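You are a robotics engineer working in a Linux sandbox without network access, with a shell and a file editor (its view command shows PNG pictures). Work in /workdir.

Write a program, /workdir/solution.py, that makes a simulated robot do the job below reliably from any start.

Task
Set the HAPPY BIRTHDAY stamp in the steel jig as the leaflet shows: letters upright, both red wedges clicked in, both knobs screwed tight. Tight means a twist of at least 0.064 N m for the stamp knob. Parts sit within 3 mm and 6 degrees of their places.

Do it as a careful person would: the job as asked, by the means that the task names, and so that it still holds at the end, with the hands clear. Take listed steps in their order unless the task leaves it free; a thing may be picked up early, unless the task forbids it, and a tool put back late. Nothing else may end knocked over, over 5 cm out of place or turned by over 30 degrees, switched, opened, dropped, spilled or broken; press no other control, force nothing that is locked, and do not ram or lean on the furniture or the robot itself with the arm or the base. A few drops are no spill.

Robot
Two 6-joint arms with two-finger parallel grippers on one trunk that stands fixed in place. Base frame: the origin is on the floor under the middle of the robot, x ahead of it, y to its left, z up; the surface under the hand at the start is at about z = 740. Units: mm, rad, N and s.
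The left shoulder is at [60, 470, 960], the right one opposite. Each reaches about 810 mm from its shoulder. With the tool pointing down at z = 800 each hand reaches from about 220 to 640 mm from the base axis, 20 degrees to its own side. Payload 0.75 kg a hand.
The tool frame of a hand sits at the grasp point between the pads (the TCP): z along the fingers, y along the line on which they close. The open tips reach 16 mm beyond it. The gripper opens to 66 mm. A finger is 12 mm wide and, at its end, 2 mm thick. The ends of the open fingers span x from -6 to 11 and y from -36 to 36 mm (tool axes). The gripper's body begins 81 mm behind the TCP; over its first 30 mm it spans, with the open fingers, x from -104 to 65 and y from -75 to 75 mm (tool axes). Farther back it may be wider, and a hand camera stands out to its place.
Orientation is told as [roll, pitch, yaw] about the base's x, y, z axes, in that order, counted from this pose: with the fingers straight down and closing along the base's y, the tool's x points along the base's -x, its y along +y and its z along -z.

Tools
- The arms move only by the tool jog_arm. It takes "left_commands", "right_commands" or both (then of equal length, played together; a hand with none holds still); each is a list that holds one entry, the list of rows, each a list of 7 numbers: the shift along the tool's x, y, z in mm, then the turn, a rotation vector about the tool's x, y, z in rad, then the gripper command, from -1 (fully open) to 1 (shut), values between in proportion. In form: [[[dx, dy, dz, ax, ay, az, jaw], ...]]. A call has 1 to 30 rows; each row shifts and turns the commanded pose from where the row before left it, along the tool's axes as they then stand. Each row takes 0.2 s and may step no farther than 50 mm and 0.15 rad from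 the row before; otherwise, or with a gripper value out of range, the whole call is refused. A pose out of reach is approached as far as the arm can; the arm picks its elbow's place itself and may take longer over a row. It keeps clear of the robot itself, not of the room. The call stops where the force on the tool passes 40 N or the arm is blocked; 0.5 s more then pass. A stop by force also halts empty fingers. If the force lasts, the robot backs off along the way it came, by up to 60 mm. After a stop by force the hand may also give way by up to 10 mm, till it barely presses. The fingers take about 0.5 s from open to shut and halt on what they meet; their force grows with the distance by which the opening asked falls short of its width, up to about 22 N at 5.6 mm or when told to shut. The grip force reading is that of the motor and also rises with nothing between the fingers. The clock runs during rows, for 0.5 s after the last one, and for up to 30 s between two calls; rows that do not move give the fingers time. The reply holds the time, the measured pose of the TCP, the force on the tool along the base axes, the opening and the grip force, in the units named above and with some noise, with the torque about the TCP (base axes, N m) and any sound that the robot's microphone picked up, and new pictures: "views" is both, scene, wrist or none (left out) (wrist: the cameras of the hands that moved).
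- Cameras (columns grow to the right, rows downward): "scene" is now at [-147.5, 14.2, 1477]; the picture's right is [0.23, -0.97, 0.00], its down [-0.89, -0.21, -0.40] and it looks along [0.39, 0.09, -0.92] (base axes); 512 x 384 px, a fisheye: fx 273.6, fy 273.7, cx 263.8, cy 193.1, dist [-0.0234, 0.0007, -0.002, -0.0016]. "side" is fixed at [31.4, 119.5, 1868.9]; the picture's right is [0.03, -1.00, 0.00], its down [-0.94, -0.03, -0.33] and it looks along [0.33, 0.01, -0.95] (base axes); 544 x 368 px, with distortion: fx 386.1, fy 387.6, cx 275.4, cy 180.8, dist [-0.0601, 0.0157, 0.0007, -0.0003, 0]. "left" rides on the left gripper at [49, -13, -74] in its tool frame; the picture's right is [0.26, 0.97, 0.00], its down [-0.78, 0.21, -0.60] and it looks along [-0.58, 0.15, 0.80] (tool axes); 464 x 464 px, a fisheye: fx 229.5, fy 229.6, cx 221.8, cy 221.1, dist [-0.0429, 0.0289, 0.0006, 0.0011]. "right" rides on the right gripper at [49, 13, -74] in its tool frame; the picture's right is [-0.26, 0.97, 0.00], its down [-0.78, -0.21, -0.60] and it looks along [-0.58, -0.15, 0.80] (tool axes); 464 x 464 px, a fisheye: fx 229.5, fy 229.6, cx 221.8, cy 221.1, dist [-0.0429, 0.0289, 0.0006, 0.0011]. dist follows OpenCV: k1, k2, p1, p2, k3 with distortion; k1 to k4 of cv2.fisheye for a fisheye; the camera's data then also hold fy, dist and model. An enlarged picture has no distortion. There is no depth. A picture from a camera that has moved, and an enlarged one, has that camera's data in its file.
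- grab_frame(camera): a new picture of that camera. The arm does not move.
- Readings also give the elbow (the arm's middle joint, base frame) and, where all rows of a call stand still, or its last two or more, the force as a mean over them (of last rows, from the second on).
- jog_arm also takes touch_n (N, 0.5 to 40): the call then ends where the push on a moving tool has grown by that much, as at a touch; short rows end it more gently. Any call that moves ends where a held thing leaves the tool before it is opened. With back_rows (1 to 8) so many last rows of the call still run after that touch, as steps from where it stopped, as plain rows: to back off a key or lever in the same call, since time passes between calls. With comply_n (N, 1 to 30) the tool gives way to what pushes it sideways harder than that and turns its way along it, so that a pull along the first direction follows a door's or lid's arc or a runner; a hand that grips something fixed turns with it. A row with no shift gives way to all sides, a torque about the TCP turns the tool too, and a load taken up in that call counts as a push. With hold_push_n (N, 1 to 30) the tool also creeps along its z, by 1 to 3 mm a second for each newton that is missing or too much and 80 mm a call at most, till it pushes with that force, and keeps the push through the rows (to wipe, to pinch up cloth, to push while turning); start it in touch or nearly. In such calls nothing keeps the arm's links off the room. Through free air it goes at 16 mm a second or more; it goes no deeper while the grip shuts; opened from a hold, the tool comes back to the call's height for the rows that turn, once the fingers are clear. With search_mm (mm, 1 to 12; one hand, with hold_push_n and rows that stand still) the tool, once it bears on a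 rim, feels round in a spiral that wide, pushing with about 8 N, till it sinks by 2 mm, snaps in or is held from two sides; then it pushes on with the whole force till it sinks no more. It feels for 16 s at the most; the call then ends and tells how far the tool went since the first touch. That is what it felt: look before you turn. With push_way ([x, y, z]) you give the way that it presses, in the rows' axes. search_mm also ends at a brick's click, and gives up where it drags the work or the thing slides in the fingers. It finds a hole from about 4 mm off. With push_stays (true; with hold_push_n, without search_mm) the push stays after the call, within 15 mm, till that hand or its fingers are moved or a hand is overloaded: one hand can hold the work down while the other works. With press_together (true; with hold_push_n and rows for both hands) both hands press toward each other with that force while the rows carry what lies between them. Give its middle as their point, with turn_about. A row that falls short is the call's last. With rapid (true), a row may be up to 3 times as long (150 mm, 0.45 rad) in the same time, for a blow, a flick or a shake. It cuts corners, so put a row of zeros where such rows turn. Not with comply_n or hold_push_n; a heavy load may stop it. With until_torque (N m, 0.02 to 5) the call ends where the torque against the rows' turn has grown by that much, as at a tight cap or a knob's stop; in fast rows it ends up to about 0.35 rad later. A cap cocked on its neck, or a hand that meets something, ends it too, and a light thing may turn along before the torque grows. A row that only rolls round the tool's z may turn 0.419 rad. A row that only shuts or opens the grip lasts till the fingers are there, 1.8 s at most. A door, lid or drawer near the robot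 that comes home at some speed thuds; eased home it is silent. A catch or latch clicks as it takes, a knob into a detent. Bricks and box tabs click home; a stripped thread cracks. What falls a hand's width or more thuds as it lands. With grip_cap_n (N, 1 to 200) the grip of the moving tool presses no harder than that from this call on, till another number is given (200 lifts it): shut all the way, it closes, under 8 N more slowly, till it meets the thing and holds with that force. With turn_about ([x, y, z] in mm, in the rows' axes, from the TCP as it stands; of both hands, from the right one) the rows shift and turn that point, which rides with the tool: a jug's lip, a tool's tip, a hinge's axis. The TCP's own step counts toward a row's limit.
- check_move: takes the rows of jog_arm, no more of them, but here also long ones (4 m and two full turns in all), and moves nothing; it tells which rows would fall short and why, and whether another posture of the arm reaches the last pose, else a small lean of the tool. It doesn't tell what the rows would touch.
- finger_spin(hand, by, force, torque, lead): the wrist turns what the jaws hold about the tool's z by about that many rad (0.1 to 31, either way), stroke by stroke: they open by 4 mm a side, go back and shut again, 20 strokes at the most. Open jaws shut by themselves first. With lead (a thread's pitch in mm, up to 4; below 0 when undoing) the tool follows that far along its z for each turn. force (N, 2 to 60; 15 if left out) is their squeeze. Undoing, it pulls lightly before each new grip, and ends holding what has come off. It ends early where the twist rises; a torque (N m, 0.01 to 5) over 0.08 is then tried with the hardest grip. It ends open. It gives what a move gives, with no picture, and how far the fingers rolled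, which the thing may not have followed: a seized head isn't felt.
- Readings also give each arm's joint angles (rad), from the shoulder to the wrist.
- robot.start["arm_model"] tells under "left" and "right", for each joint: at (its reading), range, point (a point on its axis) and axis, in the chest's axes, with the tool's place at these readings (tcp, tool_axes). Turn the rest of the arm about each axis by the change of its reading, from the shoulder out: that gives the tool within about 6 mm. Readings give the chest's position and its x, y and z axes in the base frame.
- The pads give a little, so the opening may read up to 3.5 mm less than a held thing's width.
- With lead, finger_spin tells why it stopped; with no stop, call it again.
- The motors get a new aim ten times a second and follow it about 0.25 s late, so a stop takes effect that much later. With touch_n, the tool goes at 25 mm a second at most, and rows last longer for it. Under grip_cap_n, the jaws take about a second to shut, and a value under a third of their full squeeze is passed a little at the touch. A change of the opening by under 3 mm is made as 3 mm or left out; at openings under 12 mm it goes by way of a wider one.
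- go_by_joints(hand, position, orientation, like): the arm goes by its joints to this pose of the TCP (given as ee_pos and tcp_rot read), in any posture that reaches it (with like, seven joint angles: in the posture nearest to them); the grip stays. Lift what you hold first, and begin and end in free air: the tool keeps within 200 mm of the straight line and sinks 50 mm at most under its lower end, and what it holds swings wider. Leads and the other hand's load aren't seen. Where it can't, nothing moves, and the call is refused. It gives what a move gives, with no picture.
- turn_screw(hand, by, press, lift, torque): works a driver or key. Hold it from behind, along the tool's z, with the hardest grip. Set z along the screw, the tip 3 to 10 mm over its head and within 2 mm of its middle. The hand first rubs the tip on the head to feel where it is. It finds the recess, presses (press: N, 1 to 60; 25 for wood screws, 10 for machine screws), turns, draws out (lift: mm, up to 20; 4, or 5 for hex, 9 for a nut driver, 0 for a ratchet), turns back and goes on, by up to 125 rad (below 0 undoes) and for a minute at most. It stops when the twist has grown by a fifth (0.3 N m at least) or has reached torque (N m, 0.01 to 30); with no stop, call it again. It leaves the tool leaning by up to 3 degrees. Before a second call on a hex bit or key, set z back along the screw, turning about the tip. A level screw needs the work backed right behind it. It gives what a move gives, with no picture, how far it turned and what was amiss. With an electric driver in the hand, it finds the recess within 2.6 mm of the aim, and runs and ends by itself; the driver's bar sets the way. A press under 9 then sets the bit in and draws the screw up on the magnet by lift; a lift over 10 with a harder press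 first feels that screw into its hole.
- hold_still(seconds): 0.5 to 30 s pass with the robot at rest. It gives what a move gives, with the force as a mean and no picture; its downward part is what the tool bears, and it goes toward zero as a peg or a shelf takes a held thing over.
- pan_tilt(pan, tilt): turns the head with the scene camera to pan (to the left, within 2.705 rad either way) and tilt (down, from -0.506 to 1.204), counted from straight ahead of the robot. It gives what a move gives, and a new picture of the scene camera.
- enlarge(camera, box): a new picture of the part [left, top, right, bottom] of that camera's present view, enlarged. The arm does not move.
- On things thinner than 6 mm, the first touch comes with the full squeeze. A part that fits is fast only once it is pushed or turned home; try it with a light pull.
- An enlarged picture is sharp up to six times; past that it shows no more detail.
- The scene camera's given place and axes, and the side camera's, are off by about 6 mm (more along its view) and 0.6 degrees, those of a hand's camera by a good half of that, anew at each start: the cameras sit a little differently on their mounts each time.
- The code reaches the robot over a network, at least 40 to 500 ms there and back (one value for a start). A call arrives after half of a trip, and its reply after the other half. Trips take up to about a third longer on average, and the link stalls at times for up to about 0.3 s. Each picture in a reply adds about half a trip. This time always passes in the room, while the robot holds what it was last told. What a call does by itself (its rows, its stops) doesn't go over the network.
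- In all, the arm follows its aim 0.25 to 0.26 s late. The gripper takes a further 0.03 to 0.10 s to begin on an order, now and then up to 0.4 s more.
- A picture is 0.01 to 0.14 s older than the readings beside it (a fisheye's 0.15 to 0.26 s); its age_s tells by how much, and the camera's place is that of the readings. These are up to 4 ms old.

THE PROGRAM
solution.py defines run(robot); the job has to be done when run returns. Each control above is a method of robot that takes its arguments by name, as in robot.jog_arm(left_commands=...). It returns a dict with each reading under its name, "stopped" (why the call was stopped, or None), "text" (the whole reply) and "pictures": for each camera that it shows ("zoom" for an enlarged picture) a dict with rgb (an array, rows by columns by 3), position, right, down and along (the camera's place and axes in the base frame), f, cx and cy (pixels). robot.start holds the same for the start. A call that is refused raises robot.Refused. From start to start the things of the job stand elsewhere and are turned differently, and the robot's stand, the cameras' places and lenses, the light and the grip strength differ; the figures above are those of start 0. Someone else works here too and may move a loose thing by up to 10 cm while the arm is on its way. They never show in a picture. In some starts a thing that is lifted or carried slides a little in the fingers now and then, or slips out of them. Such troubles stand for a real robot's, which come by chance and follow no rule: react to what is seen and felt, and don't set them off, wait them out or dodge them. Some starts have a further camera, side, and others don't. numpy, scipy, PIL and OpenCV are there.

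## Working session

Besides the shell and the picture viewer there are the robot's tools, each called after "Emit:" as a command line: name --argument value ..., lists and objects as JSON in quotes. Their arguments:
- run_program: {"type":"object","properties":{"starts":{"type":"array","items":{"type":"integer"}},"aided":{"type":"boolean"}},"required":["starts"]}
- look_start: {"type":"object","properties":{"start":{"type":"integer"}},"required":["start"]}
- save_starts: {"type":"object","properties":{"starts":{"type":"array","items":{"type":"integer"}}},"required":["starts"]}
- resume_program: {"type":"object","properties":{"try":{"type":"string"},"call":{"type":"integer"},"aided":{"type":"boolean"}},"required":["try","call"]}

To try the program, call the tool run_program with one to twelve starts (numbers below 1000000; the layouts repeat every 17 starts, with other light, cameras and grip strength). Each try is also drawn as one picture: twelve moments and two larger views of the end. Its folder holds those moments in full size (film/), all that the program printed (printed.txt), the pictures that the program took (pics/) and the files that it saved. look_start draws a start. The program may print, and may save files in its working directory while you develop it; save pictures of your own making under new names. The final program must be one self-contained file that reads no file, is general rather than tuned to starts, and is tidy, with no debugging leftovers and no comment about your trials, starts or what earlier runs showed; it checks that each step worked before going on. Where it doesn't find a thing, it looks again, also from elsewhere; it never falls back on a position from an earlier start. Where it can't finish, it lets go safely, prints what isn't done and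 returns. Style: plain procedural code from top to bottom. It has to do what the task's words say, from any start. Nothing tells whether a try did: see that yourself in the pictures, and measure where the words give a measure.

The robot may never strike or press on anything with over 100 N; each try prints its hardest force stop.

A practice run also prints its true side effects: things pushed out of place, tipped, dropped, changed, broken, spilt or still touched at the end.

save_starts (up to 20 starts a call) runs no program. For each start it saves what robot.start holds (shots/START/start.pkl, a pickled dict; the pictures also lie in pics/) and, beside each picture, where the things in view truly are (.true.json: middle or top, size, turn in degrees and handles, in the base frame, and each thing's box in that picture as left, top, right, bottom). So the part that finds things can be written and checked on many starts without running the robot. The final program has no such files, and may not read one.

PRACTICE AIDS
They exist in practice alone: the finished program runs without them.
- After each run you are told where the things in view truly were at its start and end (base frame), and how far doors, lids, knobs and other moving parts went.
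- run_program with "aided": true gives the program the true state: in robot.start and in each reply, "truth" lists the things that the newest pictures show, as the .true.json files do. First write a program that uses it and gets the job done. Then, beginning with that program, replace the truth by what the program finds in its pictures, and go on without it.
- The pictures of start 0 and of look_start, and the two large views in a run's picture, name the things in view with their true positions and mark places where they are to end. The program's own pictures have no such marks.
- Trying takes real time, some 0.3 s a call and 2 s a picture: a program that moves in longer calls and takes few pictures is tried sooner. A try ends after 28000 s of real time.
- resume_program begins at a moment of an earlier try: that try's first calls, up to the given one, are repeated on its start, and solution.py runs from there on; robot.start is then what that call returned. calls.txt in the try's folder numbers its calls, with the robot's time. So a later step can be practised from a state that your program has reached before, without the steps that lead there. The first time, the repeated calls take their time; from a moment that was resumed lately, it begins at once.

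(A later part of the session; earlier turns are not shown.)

```bash
cd /workdir && cat src/p6*.py src/p7*.py src/p8*.py
```

```text
# ---------------------------------------------------------------- moving an arm

JOINT_LOW = np.array([-2.0, -1.5, 0.47, -2.9, 0.2, -2.9])
JOINT_HIGH = np.array([2.0, 1.2, 2.9, 2.9, 2.05, 2.9])
SAG = np.array([0, -8, 0, 2, -2, 0]) * 1e-3
LEAST_STEP = np.array([1, 1, 1.5, 3, 3, 3]) * 1e-3
STIFFNESS = np.array([43, 265, 227, 10, 37, 10]) * 1e3
WIDE_OPEN = 66.0


def read_tool(reply, name):
    return rigid(reply[name + '_ee_pos'], Rotation.from_euler('xyz', reply[name + '_tcp_rot']).as_rotvec()) @ DOWN


def arm_of(start, name):
    """An arm's state. Joints and tool are the true ones, as far as offsets and mount are calibrated."""
    lens = view_of(start['pictures'][name])
    mount = inv(read_tool(start, name)) @ lens.pose
    arm = Record(name=name, side=SIDES[name], shoulder=np.array([60.0, 470 * SIDES[name], 960]), lens=lens,
                 nominal_mount=mount, mount=mount, offsets=np.zeros(6), lean=np.zeros(6), push=0.0,
                 opening=WIDE_OPEN, width=WIDE_OPEN, load=None, hold=None, parked=False)
    locate(arm, read_tool(start, name))
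    arm.goal = arm.tool
    return arm


def locate(arm, read):
    arm.read = read
    arm.joints = joints_for(arm, read) + arm.offsets
    arm.tool = tool_at(arm, arm.joints)
    if arm.load:
        arm.load.pose = arm.tool @ arm.hold


def note(cell, reply):
    for arm in cell.arms:
        arm.width = reply[arm.name + '_width']
        locate(arm, read_tool(reply, arm.name))
    return reply


def jog(cell, arm, steps, **options):
    """Play rows of six numbers with the arm's present opening."""
    rows = [[*map(float, step), 1 - 2 * float(arm.opening) / WIDE_OPEN] for step in steps]
    arm.parked = False
    for first in range(0, len(rows), 30):
        reply = note(cell, cell.robot.jog_arm(**{arm.name + '_commands': [rows[first:first + 30]]}, **options))
        if reply['stopped']:
            arm.lean, arm.push, arm.goal = -SAG / play_at(arm.joints), 0.0, arm.tool
            if not options:
                raise Trouble(f"the {arm.name} arm was stopped: {reply['stopped']}")
            break
    return reply


def play_at(joints):
    """How far each joint's aim has to go back before friction lets the joint follow."""
    return (np.array([3.5, 30, 10, 5, 7, 5]) + np.multiply.outer(joints[..., 1], [0, 13, 0, 0, 0, 0])) * 1e-3


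def give_at(arm, joints):
    """How far each joint's aim has to go on for the fingertips to push down with one newton."""
    nudged = carry(tool_at(arm, joints[:, None] + 1e-4 * np.eye(6)), FINGERTIP)
    return (carry(tool_at(arm, joints), FINGERTIP)[:, 2:] - nudged[..., 2]) / 1e-4 / STIFFNESS


def follow(cell, arm, path, lead=0.5, push=0.0, **options):
    """Move along a path of joint angles from its first on, and come to push down by so many newtons on the way.

    Each aim leads its joint by a share of the play, in the direction in which the joint goes.
    """
    if not np.isfinite(path).all() or (np.abs(np.diff(path, axis=0)) > 1).any():
        raise Trouble(f'a move is out of the {arm.name} arm\'s reach')
    leans = [arm.lean]
    for step in np.diff(path, axis=0):
        leans.append(np.clip(leans[-1] + step / LEAST_STEP, -lead, lead))
    pushes = arm.push + np.clip(push - arm.push, *np.outer((-3, 3), np.arange(len(path))))[:, None]
    aims = tool_at(arm, path - arm.offsets + SAG + leans * play_at(path) + pushes * give_at(arm, path))
    steps = []
    for change in inv(aims[:-1]) @ aims[1:]:
        count = int(max(norm(origin(change)) / 49, norm(turn_of(change)) / 0.149)) + 1
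        turn = turn_of(change) / count
        steps += [[*carry(rigid(turn=-k * turn), origin(change) / count), *turn] for k in range(count)]
    arm.lean, arm.push, arm.goal = leans[-1], pushes[-1, 0], tool_at(arm, path[-1])
    return jog(cell, arm, steps + [np.zeros(6)] * 2, **options)


def line(start, end, stride):
    """Poses along a straight way, at most a stride apart; a degree of turn counts as three mm."""
    shift, turn = origin(end) - origin(start), turn_of(end @ inv(start))
    shares = np.linspace(0, 1, 2 + int(max(norm(shift), 3 * norm(turn) / DEG) / stride))[1:, None]
    return rigid(origin(start) + shares * shift, shares * turn) @ rigid(-origin(start)) @ start


def glide(cell, arm, *tools, stride=8.0, touching=False, **options):
    """Move in straight lines: from where the tool is or, while it is touching something, from its last goal."""
    start = arm.goal if touching else arm.tool
    ways = [line(*ends, stride) for ends in zip((start, *tools), tools)]
    return follow(cell, arm, joints_for(arm, np.vstack([start[None], *ways])), **options)


def ease(cell, arm):
    """Take the push off a hand that bears on something."""
    follow(cell, arm, np.linspace(joints_for(arm, arm.goal), arm.joints, 2 + int(arm.push / 3)), lead=0)


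def miss(arm, tool, point=FINGERTIP):
    return carry(tool, point) - carry(arm.tool, point)


def settle(cell, arm, tool, tolerance, point=FINGERTIP):
    """Glide to a pose and correct until a point of the tool is within the tolerance of its place."""
    for _ in range(5):
        glide(cell, arm, tool)
        if norm(miss(arm, tool, point)) < tolerance:
            return
    if norm(miss(arm, tool, point)) > tolerance + 1.5:
        raise Trouble(f'the {arm.name} hand does not get where it is sent')


def set_jaws(cell, arm, opening):
    arm.opening = opening
    jog(cell, arm, np.zeros((4, 6)))


def raised(pose, height):
    return rigid(np.multiply.outer(height, Z)) @ pose


# ---------------------------------------------------------------- keeping clear of things

def hand_balls(arm, opening):
    """Balls (x, y, z, radius) that cover a hand, in the tool's axes."""
    balls = [(55, -14 * arm.side, -83, 16), (35, 0, -102, 19), (-82, 0, -122, 31), (-45, 0, -112, 25),
             (0, 0, -135, 48), (0, 0, -175, 42), (0, 0, -205, 48)] + [(0, y, -97, 24) for y in range(-60, 61, 20)]
    for s in (-1, 1):
        for share in (0.02, 0.1, 0.2, 0.32, 0.46, 0.62, 0.8, 1):
            (left, right), (inner, outer), z = (tip + share * np.subtract(root, tip) for tip, root in FINGER)
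            radius, y = (outer - inner) / 2, s * (opening + inner + outer) / 2
            balls += [(x, y, z, radius) for x in np.linspace(left + 0.6 * radius, right - 0.6 * radius, 4)]
        balls += [(x, s * (opening / 2 + 12), z, 13) for x in (-9, 16) for z in (-34, -50, -66)]
    return np.array(balls)


def load_balls(kind, hold):
    points = kind.shape.points[::len(kind.shape.points) // 80]
    return np.c_[carry(hold, points), np.zeros(len(points))]


def boxes_of(things):
    return [(thing.pose @ place, half, rounding) for thing in things for place, half, rounding in thing.kind.boxes]


def obstacles(cell, *but):
    """Boxes (pose, half sizes, rounding) for table, walls, the robot's deck, the next table and the things."""
    (_, right), (back, left) = cell.bounds
    room = [((0, -2000, 0), (2000, 2000, TABLE)), ((0, -2000, 0), (2000, right, 2000)),
            ((back, -2000, 0), (2000, 2000, 2000)), ((-500, -700, 0), (182, 700, 835)), ((0, left, 0), (2000, 2000, 860))]
    return ([(rigid(np.add(low, high) / 2), np.subtract(high, low) / 2, 0.0) for low, high in room]
            + boxes_of([thing for thing in cell.things if thing not in but]))


def clearance(poses, balls, boxes, enough):
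    """For each pose, the gap between balls that ride on it and the nearest box, up to what is enough."""
    gaps = np.full(len(poses), float(enough))
    centres = carry(poses, balls[:, :3]).reshape(-1, 3)
    radii, owners = np.tile(balls[:, 3], len(poses)), np.repeat(np.arange(len(poses)), len(balls))
    low, high = (np.ascontiguousarray(centres.T + s * (radii + enough)) for s in (-1, 1))
    for pose, half, rounding in boxes if len(poses) else ():
        middle, extent = origin(pose)[:, None], np.abs(pose[:3, :3]) @ half[:, None]
        near = np.flatnonzero(((low < middle + extent) & (high > middle - extent)).all(0))
        beyond = np.abs((centres[near] - origin(pose)) @ pose[:3, :3]) - half + rounding
        distance = norm(np.maximum(beyond, 0), axis=1) + np.minimum(beyond.max(1), 0) - rounding
        np.minimum.at(gaps, owners[near], distance - radii[near])
    return gaps


FOREARM_BALLS = np.array([(0, 0, z, 45) for z in range(0, 300, 50)], float)


def arm_clearance(arm, joints, opening, boxes, enough, load=np.zeros((0, 4))):
    _, forearm, tool = links(arm, joints)
    return np.minimum(clearance(tool, np.vstack([hand_balls(arm, opening), load]), boxes, enough),
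                      clearance(forearm, FOREARM_BALLS, boxes, enough))


def strain(joints):
    """A cost that grows as a joint nears the end of its range, and is infinite beyond it."""
    slack = np.nan_to_num(np.minimum(joints - JOINT_LOW, JOINT_HIGH - joints), nan=-1).min(-1)
    return np.where(slack > 0, np.exp(-slack / 0.12), np.inf)


def sweep(arm, start, end):
    """Joint angles evenly on the way from one set to another, a row apart."""
    tools = tool_at(arm, np.linspace(start, end, 11))
    changes = inv(tools[:-1]) @ tools[1:]
    rows = 10 * max(norm(origin(changes), axis=1).max() / 36, norm(turn_of(changes), axis=1).max() / 0.135)
    return np.linspace(start, end, 2 + int(max(rows, np.abs(end - start).max() / 0.25)))[1:]


def parking(arm):
    return joints_for(arm, rigid((250, 480 * arm.side, 1000)) @ DOWN)


def travel(cell, arm, tool):
    """Go to a pose through free air, in an arc as high as it takes. The other arm is parked first."""
    goal, start = joints_for(arm, tool), arm.joints
    if not np.isfinite(goal).all():
        raise Trouble(f'a place is out of the {arm.name} arm\'s reach')
    if np.abs(goal - parking(arm)).max() > 0.01:
        park(cell, *[other for other in cell.arms if other is not arm])
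    boxes = obstacles(cell, arm.load)
    load = load_balls(arm.load.kind, arm.hold) if arm.load else np.zeros((0, 4))
    opening = max(arm.opening, arm.width)
    ends = arm_clearance(arm, np.array([start, goal]), opening, boxes, 25, load)
    best = (-np.inf, None)
    for middle, lift in itertools.product(([], [parking(arm)]), (0.05, 0.12, 0.22, 0.35)):
        up = np.array([0, -lift, 0, 0, 0, 0])
        stops = [start, start + up, *middle, goal + up, goal]
        legs = [sweep(arm, *leg) for leg in zip(stops, stops[1:])]
        gaps = [arm_clearance(arm, leg, opening, boxes, 25, load).min() for leg in legs]
        room = min(gaps[0] - (ends[0] - 25), *gaps[1:-1], gaps[-1] - (ends[1] - 25))
        best = max(best, (room, legs), key=lambda route: route[0])
        if room > 22:
            break
    if best[0] < 8:
        raise Trouble(f'the {arm.name} arm has no free way')
    follow(cell, arm, np.vstack([start, *best[1]]))


def park(cell, *arms):
    for arm in arms:
        if not arm.parked:
            travel(cell, arm, tool_at(arm, parking(arm)))
            arm.parked = True


# ---------------------------------------------------------------- taking pictures

def enlarged(cell, camera, view, points):
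    """An enlarged picture of the part of a camera's whole view that holds these points."""
    pixels, size = project(view, points), np.array(view.rgb.shape[1::-1])
    low, high = np.clip(pixels.min(0), 0, size - 40), np.clip(pixels.max(0), 40, size)
    box = [int(value) for value in (*low, *np.maximum(high, low + 40))]
    return view_of(cell.robot.enlarge(camera=camera, box=box)['pictures']['zoom'])


def head_view(cell):
    """A sharp view of the whole table, with the arms out of the way."""
    park(cell, *cell.arms)
    whole = view_of(cell.robot.grab_frame(camera='scene')['pictures']['scene'])
    tiles = [enlarged(cell, 'scene', whole, block((x - 155, x + 155), (y - 180, y + 180), (TABLE,)))
             for x in (350, 640) for y in (300, -40, -380)]
    view = stitch(whole, tiles)
    view.pose = cell.head_error @ view.pose
    return view


def hand_view(cell, arm, points):
    """An enlarged view of these points by a hand's camera, with the camera's true pose."""
    arm.lens.pose = arm.tool @ arm.mount
    nominal = arm.read @ arm.nominal_mount
    view = enlarged(cell, arm.name, arm.lens, points)
    locate(arm, rigid(origin(view.pose) - origin(nominal)) @ arm.read)
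    view.pose = arm.lens.pose @ inv(nominal) @ view.pose
    return view


def around(centre, reach):
    return centre + reach * np.vstack([np.eye(3), -np.eye(3)])


# ---------------------------------------------------------------- calibration

def finger_outline(opening):
    """A model of the open fingers' outline as the hand's camera sees it."""
    (tip_xs, root_xs), (tip_ys, root_ys), (tip_z, root_z) = FINGER
    points, ways = [], []
    for s in (-1, 1):
        inner, outer, inner_root, outer_root = s * (opening / 2 + np.array([*tip_ys, *root_ys]))
        back = np.array([tip_xs[0], inner, tip_z])
        for a, b, count in ((back, (tip_xs[1], inner, tip_z), 12), (back, (root_xs[0], inner_root, root_z), 20),
                            (np.array([tip_xs[1], outer, tip_z]), (17.1, outer_root, root_z), 20)):
            points += list(np.linspace(a, b, count + 2)[1:-1])
            ways += [unit(b - a)] * count
    facing = np.tile(unit(X - Z), (len(points), 1))
    return Record(faces=[], points=np.array(points), ways=np.array(ways), first=facing, second=facing,
                  sharp=np.ones(len(points), bool), middle=np.array([48.0, 0, -74]))


def see_fingers(cell, arm):
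    """Points of the open fingers in the tool's axes, and the directions in which the hand's camera sees them."""
    outline = finger_outline(arm.width)
    view = hand_view(cell, arm, carry(arm.tool, block((-22, 24), (-58, 58), (-15, 25))))
    tool, share, _ = fit([view], outline, arm.tool, (2.5, 1.5, 4, 0.5, 0.5, 0.5), arm.tool)
    points = outline.points[::8] if share > 0.5 else outline.points[:0]
    return points, unit(carry(inv(arm.tool @ arm.mount) @ tool, points))


def calibration_tour(cell, arm, marks, count):
    """Joint angles as unlike as can be, well clear of everything, from which the hand sees several marks."""
    random = np.random.default_rng(1).uniform
    places = random((260, -40, 845), (620, 520, 930), (3000, 3)) * (1, arm.side, 1)
    spin, lean, roll = random((0, 0, 0), (360, 50, 360), (3000, 3)).T * DEG
    joints = joints_for(arm, rigid(places) @ about(Z, spin) @ about(Y, lean) @ about(Z, roll) @ DOWN)
    joints = joints[strain(joints) < 0.5]
    cameras = tool_at(arm, joints) @ arm.mount
    sights = marks - origin(cameras)[:, None]
    ahead = (unit(sights) * cameras[:, None, :3, 2]).sum(2)
    shown = ((norm(sights, axis=2) < 330) & (ahead > 0.68) & (unit(sights)[..., 2] < -0.5)).sum(1)
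    free = arm_clearance(arm, joints, WIDE_OPEN, obstacles(cell), 60) > 55
    joints = joints[free & (shown >= min(4, np.sort(shown * free)[-8 * count]))]
    scaled, chosen = joints / joints.std(0), [0]
    while len(chosen) < count:
        chosen.append(norm(scaled[:, None] - scaled[chosen], axis=2).min(1).argmax())
    tour = [arm.joints]
    while chosen:
        tour.append(joints[chosen.pop(np.abs(joints[chosen] - tour[-1]).max(1).argmin())])
    return tour[1:]


def sightings(view, stamps, reach):
    """Which of the stamps' tops a view shows, and in which directions of the camera's own axes."""
    numbers, ways = [], []
    for number, stamp in enumerate(stamps):
        top = carry(stamp.pose, STAMP_HEIGHT * Z)
        sight = top - origin(view.pose)
        if in_picture(view, project(view, top), 15) and norm(sight) < 1.6 * view.focal[0] and unit(sight)[2] < -0.4:
            scores = likeness(view, stamp.pose, [stamp.sign], reach)[0]
            if scores[1:-1, 1:-1].max() > 0.72:
                numbers.append(number)
                ways.append(unit(carry(inv(view.pose) @ stamp.pose, peak_of(scores) + STAMP_HEIGHT * Z)))
    return np.array(numbers, int), np.reshape(ways, (-1, 3))


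def adjust(cell, head, shots, fingers, stamps, reach):
    """Find the head camera's pose, the joint offsets, the cameras' mounts and the stamps' places that best agree.

    Returns the smaller of the two arms' counts of sightings that agree with the result.
    """
    nominal = inv(cell.head_error) @ head.pose
    tops = np.array([carry(stamp.pose, STAMP_HEIGHT * Z) for stamp in stamps])
    from_head, from_hands = sightings(head, stamps, 4), []
    for arm, taken in zip(cell.arms, shots):
        rows = []
        for shot, (view, joints) in enumerate(taken):
            view.pose = tool_at(arm, joints + arm.offsets) @ arm.mount
            rows += [(shot, number, *way) for number, way in zip(*sightings(view, stamps, reach))]
        rows = np.reshape(rows, (-1, 5))
        from_hands.append((np.array([joints for _, joints in taken]), *rows[:, :2].T.astype(int), rows[:, 2:]))
    spreads = np.array([[7, 7, 7, 0.012, 0.012, 0.012]] + [[0.015] * 3 + [0.05] * 3, [2, 2, 4, 0.008, 0.008, 0.008]] * 2)

    def unpack(x):
        values = x[:30].reshape(5, 6) * spreads
        mounts = [arm.nominal_mount @ rigid(*values[2 + 2 * k].reshape(2, 3)) for k, arm in enumerate(cell.arms)]
        shifts = np.c_[x[30:].reshape(-1, 2), np.zeros(len(stamps))]
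        return nominal @ rigid(*values[0].reshape(2, 3)), values[1::2], mounts, shifts

    def errors(x):
        camera, offsets, mounts, shifts = unpack(x)
        parts = [(unit(carry(inv(camera), (tops + shifts)[from_head[0]])) - from_head[1]) / 0.0005]
        for arm, offset, mount, (joints, shot, number, ways) in zip(cell.arms, offsets, mounts, from_hands):
            back = inv(tool_at(arm, joints + offset) @ mount)[shot]
            parts.append((unit(carry(back, (tops + shifts)[number, None])[:, 0]) - ways) / 0.002)
        return parts + [(unit(carry(inv(mount), points)) - ways) / 0.001 for mount, (points, ways) in zip(mounts, fingers)]

    x = np.zeros(30 + 2 * len(stamps))
    for scale in (30, 8, 3, 1.5):
        for _ in range(2):
            weights = [1 / np.hypot(1, norm(part, axis=1, keepdims=True) / scale) for part in errors(x)]
            x = least_squares(lambda y: np.r_[np.vstack([w * e for w, e in zip(weights, errors(y))]).ravel(),
                                              y[:30], y[30:] / 30], x, max_nfev=3).x
    head.pose, offsets, mounts, shifts = unpack(x)
    cell.head_error = head.pose @ inv(nominal)
    for arm, arm.offsets, arm.mount in zip(cell.arms, offsets, mounts):
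        locate(arm, arm.read)
    for stamp, shift in zip(stamps, shifts):
        stamp.pose = rigid(shift) @ stamp.pose
    return min((norm(part, axis=1) < 3).sum() for part in errors(x)[1:3])


def calibrate(cell, head):
    """Let both hands look at the stamps from many sides, and work out where cameras and tools truly are."""
    stamps = [thing for thing in cell.things if thing.sign and upright(thing)]
    if len(stamps) < 8:
        raise Trouble('too few stamps can be read to calibrate by')
    marks = np.array([carry(stamp.pose, STAMP_HEIGHT * Z) for stamp in stamps])
    shots, fingers = [], []
    for arm in cell.arms:
        fingers.append(see_fingers(cell, arm))
        shots.append([])
        for joints in calibration_tour(cell, arm, marks, 12):
            travel(cell, arm, tool_at(arm, joints))
            view = view_of(cell.robot.grab_frame(camera=arm.name)['pictures'][arm.name])
            shots[-1].append((view, joints_for(arm, view.pose @ inv(arm.nominal_mount))))
    for reach in (50, 12, 4):
        agreeing = adjust(cell, head, shots, fingers, stamps, reach)
    if agreeing < 25:
        raise Trouble('the calibration does not agree with the pictures')
```

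```bash
cd /workdir && cat src/p9*.py src/pa*.py src/pb*.py
```

```text
# ---------------------------------------------------------------- planning how to get a part to its place

JAW_GAP = 4.5
MOVE_COST = 2.0


def hover(tool):
    """The pose above a grasp at which the fingertips clear everything on the table."""
    return raised(tool, np.maximum(TABLE + 60 - carry(tool, FINGERTIP)[..., 2], 25))


def grasp_costs(arm, kind, poses, boxes, gap):
    """The cost of each grasp of a part at each of these poses: by reach alone, or with boxes by room as well."""
    slopes = np.einsum('...i,gij->...gj', poses[..., 2, :3], kind.grasps[:, :3, :3])
    usable = np.nonzero((slopes[..., 2] < -np.cos(58 * DEG)) & (np.abs(slopes[..., 1]) < 0.52))
    tools, widths = poses[usable[:-1]] @ kind.grasps[usable[-1]], kind.widths[usable[-1]]
    joints = joints_for(arm, tools)
    cost = 2 * strain(joints) + 1.5 * (1 + tools[:, 2, 2]) + 4 * np.abs(tools[:, 2, 1])
    for width in np.unique(widths[np.isfinite(cost)]) if boxes else ():
        chosen = np.flatnonzero(np.isfinite(cost) & (widths == width))
        above = joints_for(arm, hover(tools[chosen]))
        fine = np.isfinite(strain(above)) & (np.abs(above - joints[chosen]).max(1) < 0.6)
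        gaps = np.zeros(len(chosen))
        gaps[fine] = np.minimum(arm_clearance(arm, joints[chosen[fine]], width + 2 * gap, boxes, 15),
                                arm_clearance(arm, above[fine], WIDE_OPEN, boxes, 20) - 5)
        cost[chosen] += np.where(gaps > 1, 4 * np.exp(-gaps / 2.5), np.inf)
    costs = np.full(slopes.shape[:-1], np.inf, np.float32)
    costs[usable] = cost
    return costs


def hold_costs(cell, kind, poses, boxes=None, gap=JAW_GAP):
    """Costs by pose, twin and hold. A hold is an arm with a grasp in which the fingers touch with their tips alone."""
    snug = np.zeros(len(kind.grasps))
    for width in np.unique(kind.widths):
        room = clearance(kind.grasps[kind.widths == width], hand_balls(cell.arms[1], width + 4), kind.boxes, 5)
        snug[kind.widths == width] = np.where(room > 1, 0, np.inf)
    return np.concatenate([grasp_costs(arm, kind, poses[:, None] @ kind.twins, boxes, gap) + snug.astype(np.float32)
                           for arm in cell.arms], 2)


def pick_costs(cell, thing, boxes):
    """The ways to take a part up: costs by skew, twin and hold, and for each skew the part's pose and the jaws' gap.

    The jaws may close somewhat askew on a part that is hard to reach, which turns it square to them.
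    """
    ways = []
    for skew in np.array([0] if thing.kind is FRAME else [0, -10, 10, -20, 20, -28, 28]) * DEG:
        if not ways or ways[0][0].min() > 2:
            pose, gap = rigid(middle_of(thing), skew * Z) @ rigid(-middle_of(thing)) @ thing.pose, JAW_GAP + 12 * abs(skew)
            ways.append((hold_costs(cell, thing.kind, pose[None], boxes, gap)[0] + 9 * abs(skew), pose, gap))
    return [np.array(column) for column in zip(*ways)]


def stages_for(cell, thing):
    """Some free places on the table where a part can be put down to be gripped anew, and a cost for each."""
    (_, right), (back, left) = cell.bounds
    taken = np.ones((500, 800), np.uint8)
    taken[110:int(back / 2), int(right / 2) + 400:int(left / 2) + 400] = 0
    for pose, half, _ in boxes_of([other for other in cell.things if other is not thing]):
        corners = carry(pose, block(*zip(-half, half)))[:, 1::-1] / 2 + (400, 0)
        cv2.fillConvexPoly(taken, cv2.convexHull(np.rint(corners).astype(np.int32)), 1)
    room = 2 * ndimage.distance_transform_edt(1 - taken).astype(np.float32)
    random, count = np.random.default_rng(thing.troubles), 12000
    places = rigid(random.uniform((240, -560, TABLE), (600, 420, TABLE), (count, 3)),
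                   np.multiply.outer(random.uniform(0, 2 * np.pi, count), Z))
    rests = random.integers(0, max(len(thing.kind.rests) - 1, 1), count)
    poses = places @ np.array(thing.kind.rests)[rests]
    gaps = sample(room, carry(poses, load_balls(thing.kind, np.eye(4))[:, :3])[..., 1::-1] / 2 + (400, 0)).min(1)
    costs = (np.where(gaps > 8, 2 * np.exp(-gaps / 20), np.inf) + 0.5 * (rests > 0)
             + norm(origin(places)[:, :2] - (320, -60), axis=1) / 500)
    order = np.argsort(costs + random.uniform(0, 6, count))[:2400 // max(len(thing.kind.twins), 8)]
    order = order[np.isfinite(costs[order])]
    return poses[order], costs[order]


def cheapest_chain(costs, tolls, ends):
    """The cost of the cheapest way from the first state to one of the last few, and its (hold, next state) moves.

    Costs are by state and by hold; a move needs one hold at both of its ends.
    """
    reached = np.where(np.arange(len(costs)) == 0, 0, np.inf)
    layers, best = [], (np.inf, [])
    while len(layers) < 4 and reached.min() + MOVE_COST < best[0]:
        picks = reached[:, None] + costs
        places = picks.min(0) + costs
        layers.append((picks.argmin(0), places.argmin(1)))
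        reached = places.min(1) + tolls + MOVE_COST
        state = len(costs) - ends + reached[-ends:].argmin()
        if reached[state] < best[0]:
            best = (reached[state], [])
            for sources, holds in layers[::-1]:
                best[1].insert(0, (holds[state], state))
                state = sources[holds[state]]
        reached[0] = reached[-ends:] = np.inf
    return best


def plan_move(cell, thing, goal=None, extra=0.0):
    """The first move of the best way to get a part to its goal, or else to any free place; None if there is none.

    Extra is a further cost at the goal for each arm and grasp. In the move, `approach` is the tool's pose in the
    part's axes before the jaws close, `grasp` the same after, and `target` the pose to put the part in.
    """
    kind, others = thing.kind, obstacles(cell, thing)
    picks, sources, gaps = pick_costs(cell, thing, others)
    poses, tolls, total, chain = np.zeros((0, 4, 4)), np.zeros(1), np.inf, []
    costs = np.zeros((0, *picks.shape[1:]), np.float32)
    if goal is not None:
        poses, tolls = goal[None], np.zeros(2)
        costs = hold_costs(cell, kind, poses, others) + np.float32(np.ravel(extra))
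        total, chain = cheapest_chain(np.vstack([picks.min((0, 1)), costs.min(1)]), tolls, 1)
    if total > 2 * MOVE_COST + 2.5 and np.isfinite(picks).any():
        stages, fees = stages_for(cell, thing)
        ends, checked = len(poses) or len(stages), {len(stages)}
        poses, tolls = np.vstack([stages, poses]), np.insert(tolls, 1, fees)
        costs = np.vstack([hold_costs(cell, kind, stages), costs])
        least = np.vstack([picks.min((0, 1)), costs.min(1)])
        while ends:
            total, chain = cheapest_chain(least, tolls, ends)
            doubtful = [state - 1 for _, state in chain if state - 1 not in checked]
            if not doubtful:
                break
            costs[doubtful] = hold_costs(cell, kind, poses[doubtful], others)
            least[1:][doubtful] = costs[doubtful].min(1)
            least[1:][np.setdiff1d(range(len(poses)), [*checked, *doubtful])] += 0.1
            checked.update(doubtful)
    if not chain:
        return None
    hold, state = chain[0]
    side, number = divmod(hold, len(kind.grasps))
    skew, twin = divmod(picks[..., hold].argmin(), len(kind.twins))
    return Record(arm=cell.arms[side], grasp=kind.grasps[number], width=kind.widths[number], gap=gaps[skew],
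                  approach=inv(thing.pose) @ sources[skew] @ kind.twins[twin] @ kind.grasps[number],
                  target=poses[state - 1] @ kind.twins[costs[state - 1, :, hold].argmin()],
                  last=len(chain) == 1, cost=total)


# ---------------------------------------------------------------- measuring with a hand's camera

def finger_faces(side):
    (tip_xs, root_xs), (tip_ys, root_ys), (tip_z, root_z) = FINGER
    root = block(root_xs, side * np.array(root_ys), (root_z,))
    return [faces_of(np.vstack([root, end])) for end in (block(tip_xs, side * np.array(tip_ys), (tip_z,)),
                                                         block((-22, 33), (2 * side, 26 * side), (-62,)))]


FINGER_FACES = {side: finger_faces(side) for side in (-1, 1)}
ON_TABLE = (3, 3, 1, 0.4, 0.4, 5)
IN_HAND = (2, 0.4, 2, 0.7, 5, 0.7)


def apart(thing, other):
    return norm(middle_of(thing) - middle_of(other))


def measure(cell, arm, view, thing, spread, axes=None):
    """Fit a thing's pose in a hand's view and keep it if the edges bear it out."""
    screens = [(faces, arm.tool @ rigid(side * arm.width / 2 * Y), 0.7)
               for side, solids in FINGER_FACES.items() for faces in solids]
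    screens += [(faces, other.pose, 0.3) for other in cell.things for faces in other.kind.shape.faces
                if other is not thing and apart(thing, other) < thing.kind.radius + other.kind.radius + 40]
    pose, share, _ = fit([view], thing.kind.shape, thing.pose, spread, axes, screens)
    if share > 0.4:
        thing.pose = pose
        if thing is arm.load:
            arm.hold = inv(arm.tool) @ pose
    return share > 0.4


def view_on(cell, arm, thing):
    return hand_view(cell, arm, around(middle_of(thing), min(thing.kind.radius + 18, 90)))


def check_load(cell, arm, view=None):
    """Measure how the hand holds its load."""
    if arm.width < 10:
        raise Trouble(f'the {arm.load.kind.name} has slipped out of the fingers')
    view = view or view_on(cell, arm, arm.load)
    spread = np.multiply(IN_HAND, (1, 1, 1, 1, 0.4, 1) if arm.load.kind is FRAME else 1)
    if not any(measure(cell, arm, view, arm.load, width * spread, arm.tool) for width in (1, 3)):
        raise Trouble(f'the {arm.load.kind.name} is not seen between the fingers')


def slants():
    """Many turns of a hand that points more or less down."""
    spin, lean, roll = np.random.default_rng(2).uniform(0, (360, 60, 360), (2500, 3)).T * DEG
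    return about(Z, spin) @ about(Y, lean) @ about(Z, roll) @ DOWN


def go_to_best(cell, tools, costs, opening, room):
    """Take a hand to the cheapest of these poses that it can reach with room to spare. Returns its arm and the pose."""
    choices = []
    for arm in cell.arms:
        joints = joints_for(arm, tools)
        totals = costs + strain(joints) + 0.3 * arm.parked
        best = [k for k in np.argsort(totals)[:300] if np.isfinite(totals[k])]
        gaps = arm_clearance(arm, joints[best], opening, obstacles(cell), room + 1)
        choices += [(totals[k], arm, tools[k]) for k, gap in zip(best, gaps) if gap > room]
    if not choices:
        raise Trouble('no hand can get to a place')
    _, arm, tool = min(choices, key=lambda choice: choice[0])
    arm.opening = opening
    travel(cell, arm, tool)
    return arm, tool


def go_look(cell, point, way, distance):
    """Take a hand to where its camera sees a point from about this way. Returns that arm."""
    tools = rigid(point) @ slants() @ rigid(-distance * Z)
    sights = unit(carry(tools, (49, 0, -74)) - point)
    return go_to_best(cell, tools, 4 * norm(sights - unit(way), axis=1), WIDE_OPEN, 12)[0]


# ---------------------------------------------------------------- picking up and putting down

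def take(cell, thing, move):
    """Look at a part from above it, grip it and lift it."""
    arm = move.arm
    arm.opening = WIDE_OPEN
    travel(cell, arm, hover(thing.pose @ move.approach))
    spread = np.multiply(ON_TABLE, (1, 1, 1, 1, 1, 0.3) if thing.kind is FRAME else 1)
    if not measure(cell, arm, view_on(cell, arm, thing), thing, spread):
        raise Trouble(f'the {thing.kind.name} is not where it was')
    tool = thing.pose @ move.approach
    set_jaws(cell, arm, min(move.width + 2 * move.gap, WIDE_OPEN))
    glide(cell, arm, hover(tool), raised(tool, 18))
    settle(cell, arm, raised(tool, 9), 2.0)
    settle(cell, arm, tool, 1.3)
    set_jaws(cell, arm, 0.0)
    if not -4.5 < arm.width - move.width < move.gap:
        raise Trouble(f'the fingers have not got the {thing.kind.name}')
    arm.load, arm.hold = thing, inv(move.grasp)
    glide(cell, arm, hover(tool))
    check_load(cell, arm)


def let_go(cell, arm, gap=JAW_GAP):
    """Open the jaws and lift the hand clear."""
    ease(cell, arm)
    arm.load = None
    set_jaws(cell, arm, min(arm.width + 2 + 2 * gap, WIDE_OPEN))
    glide(cell, arm, hover(arm.goal), touching=True)
    set_jaws(cell, arm, WIDE_OPEN)


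def put_down(cell, arm, target):
    travel(cell, arm, hover(target @ inv(arm.hold)))
    check_load(cell, arm)
    tool = target @ inv(arm.hold)
    glide(cell, arm, hover(tool), raised(tool, 8))
    settle(cell, arm, raised(tool, 3), 2.0)
    glide(cell, arm, raised(tool, -2))
    thing = arm.load
    let_go(cell, arm)
    thing.pose = target


def bring(cell, thing, goal, extra=0.0):
    """Get a part into the hand that can put it in its goal, by way of the table if need be.

    Returns that arm and the twin of the goal that it can reach.
    """
    for _ in range(5):
        move = plan_move(cell, thing, goal, extra)
        if move is None:
            break
        take(cell, thing, move)
        if move.last:
            return move.arm, move.target
        put_down(cell, move.arm, move.target)
    raise Trouble(f'there is no way to bring the {thing.kind.name}')


# ---------------------------------------------------------------- finding parts again

def loose(cell, name, sign=None):
    return [thing for thing in cell.things if thing.kind.name == name and thing.sign == sign and not thing.set]


def look_again(cell):
    """Survey the table anew, keeping what is known of the things that have not moved."""
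    fixtures = [thing for thing in cell.things if thing.set or thing.kind in (JIG, LEAFLET)]
    cell.bounds, found = survey(head_view(cell), fixtures)
    for thing, old in itertools.product(found, cell.things):
        if old.kind.name == thing.kind.name and apart(old, thing) < 8 and not old.set:
            thing.troubles = old.troubles
    cell.things = fixtures + found


def find(cell, name, sign=None):
    parts = loose(cell, name, sign)
    if not parts:
        raise Trouble(f'no {name} {sign or ""} is found')
    return min(parts, key=lambda thing: thing.troubles)
```

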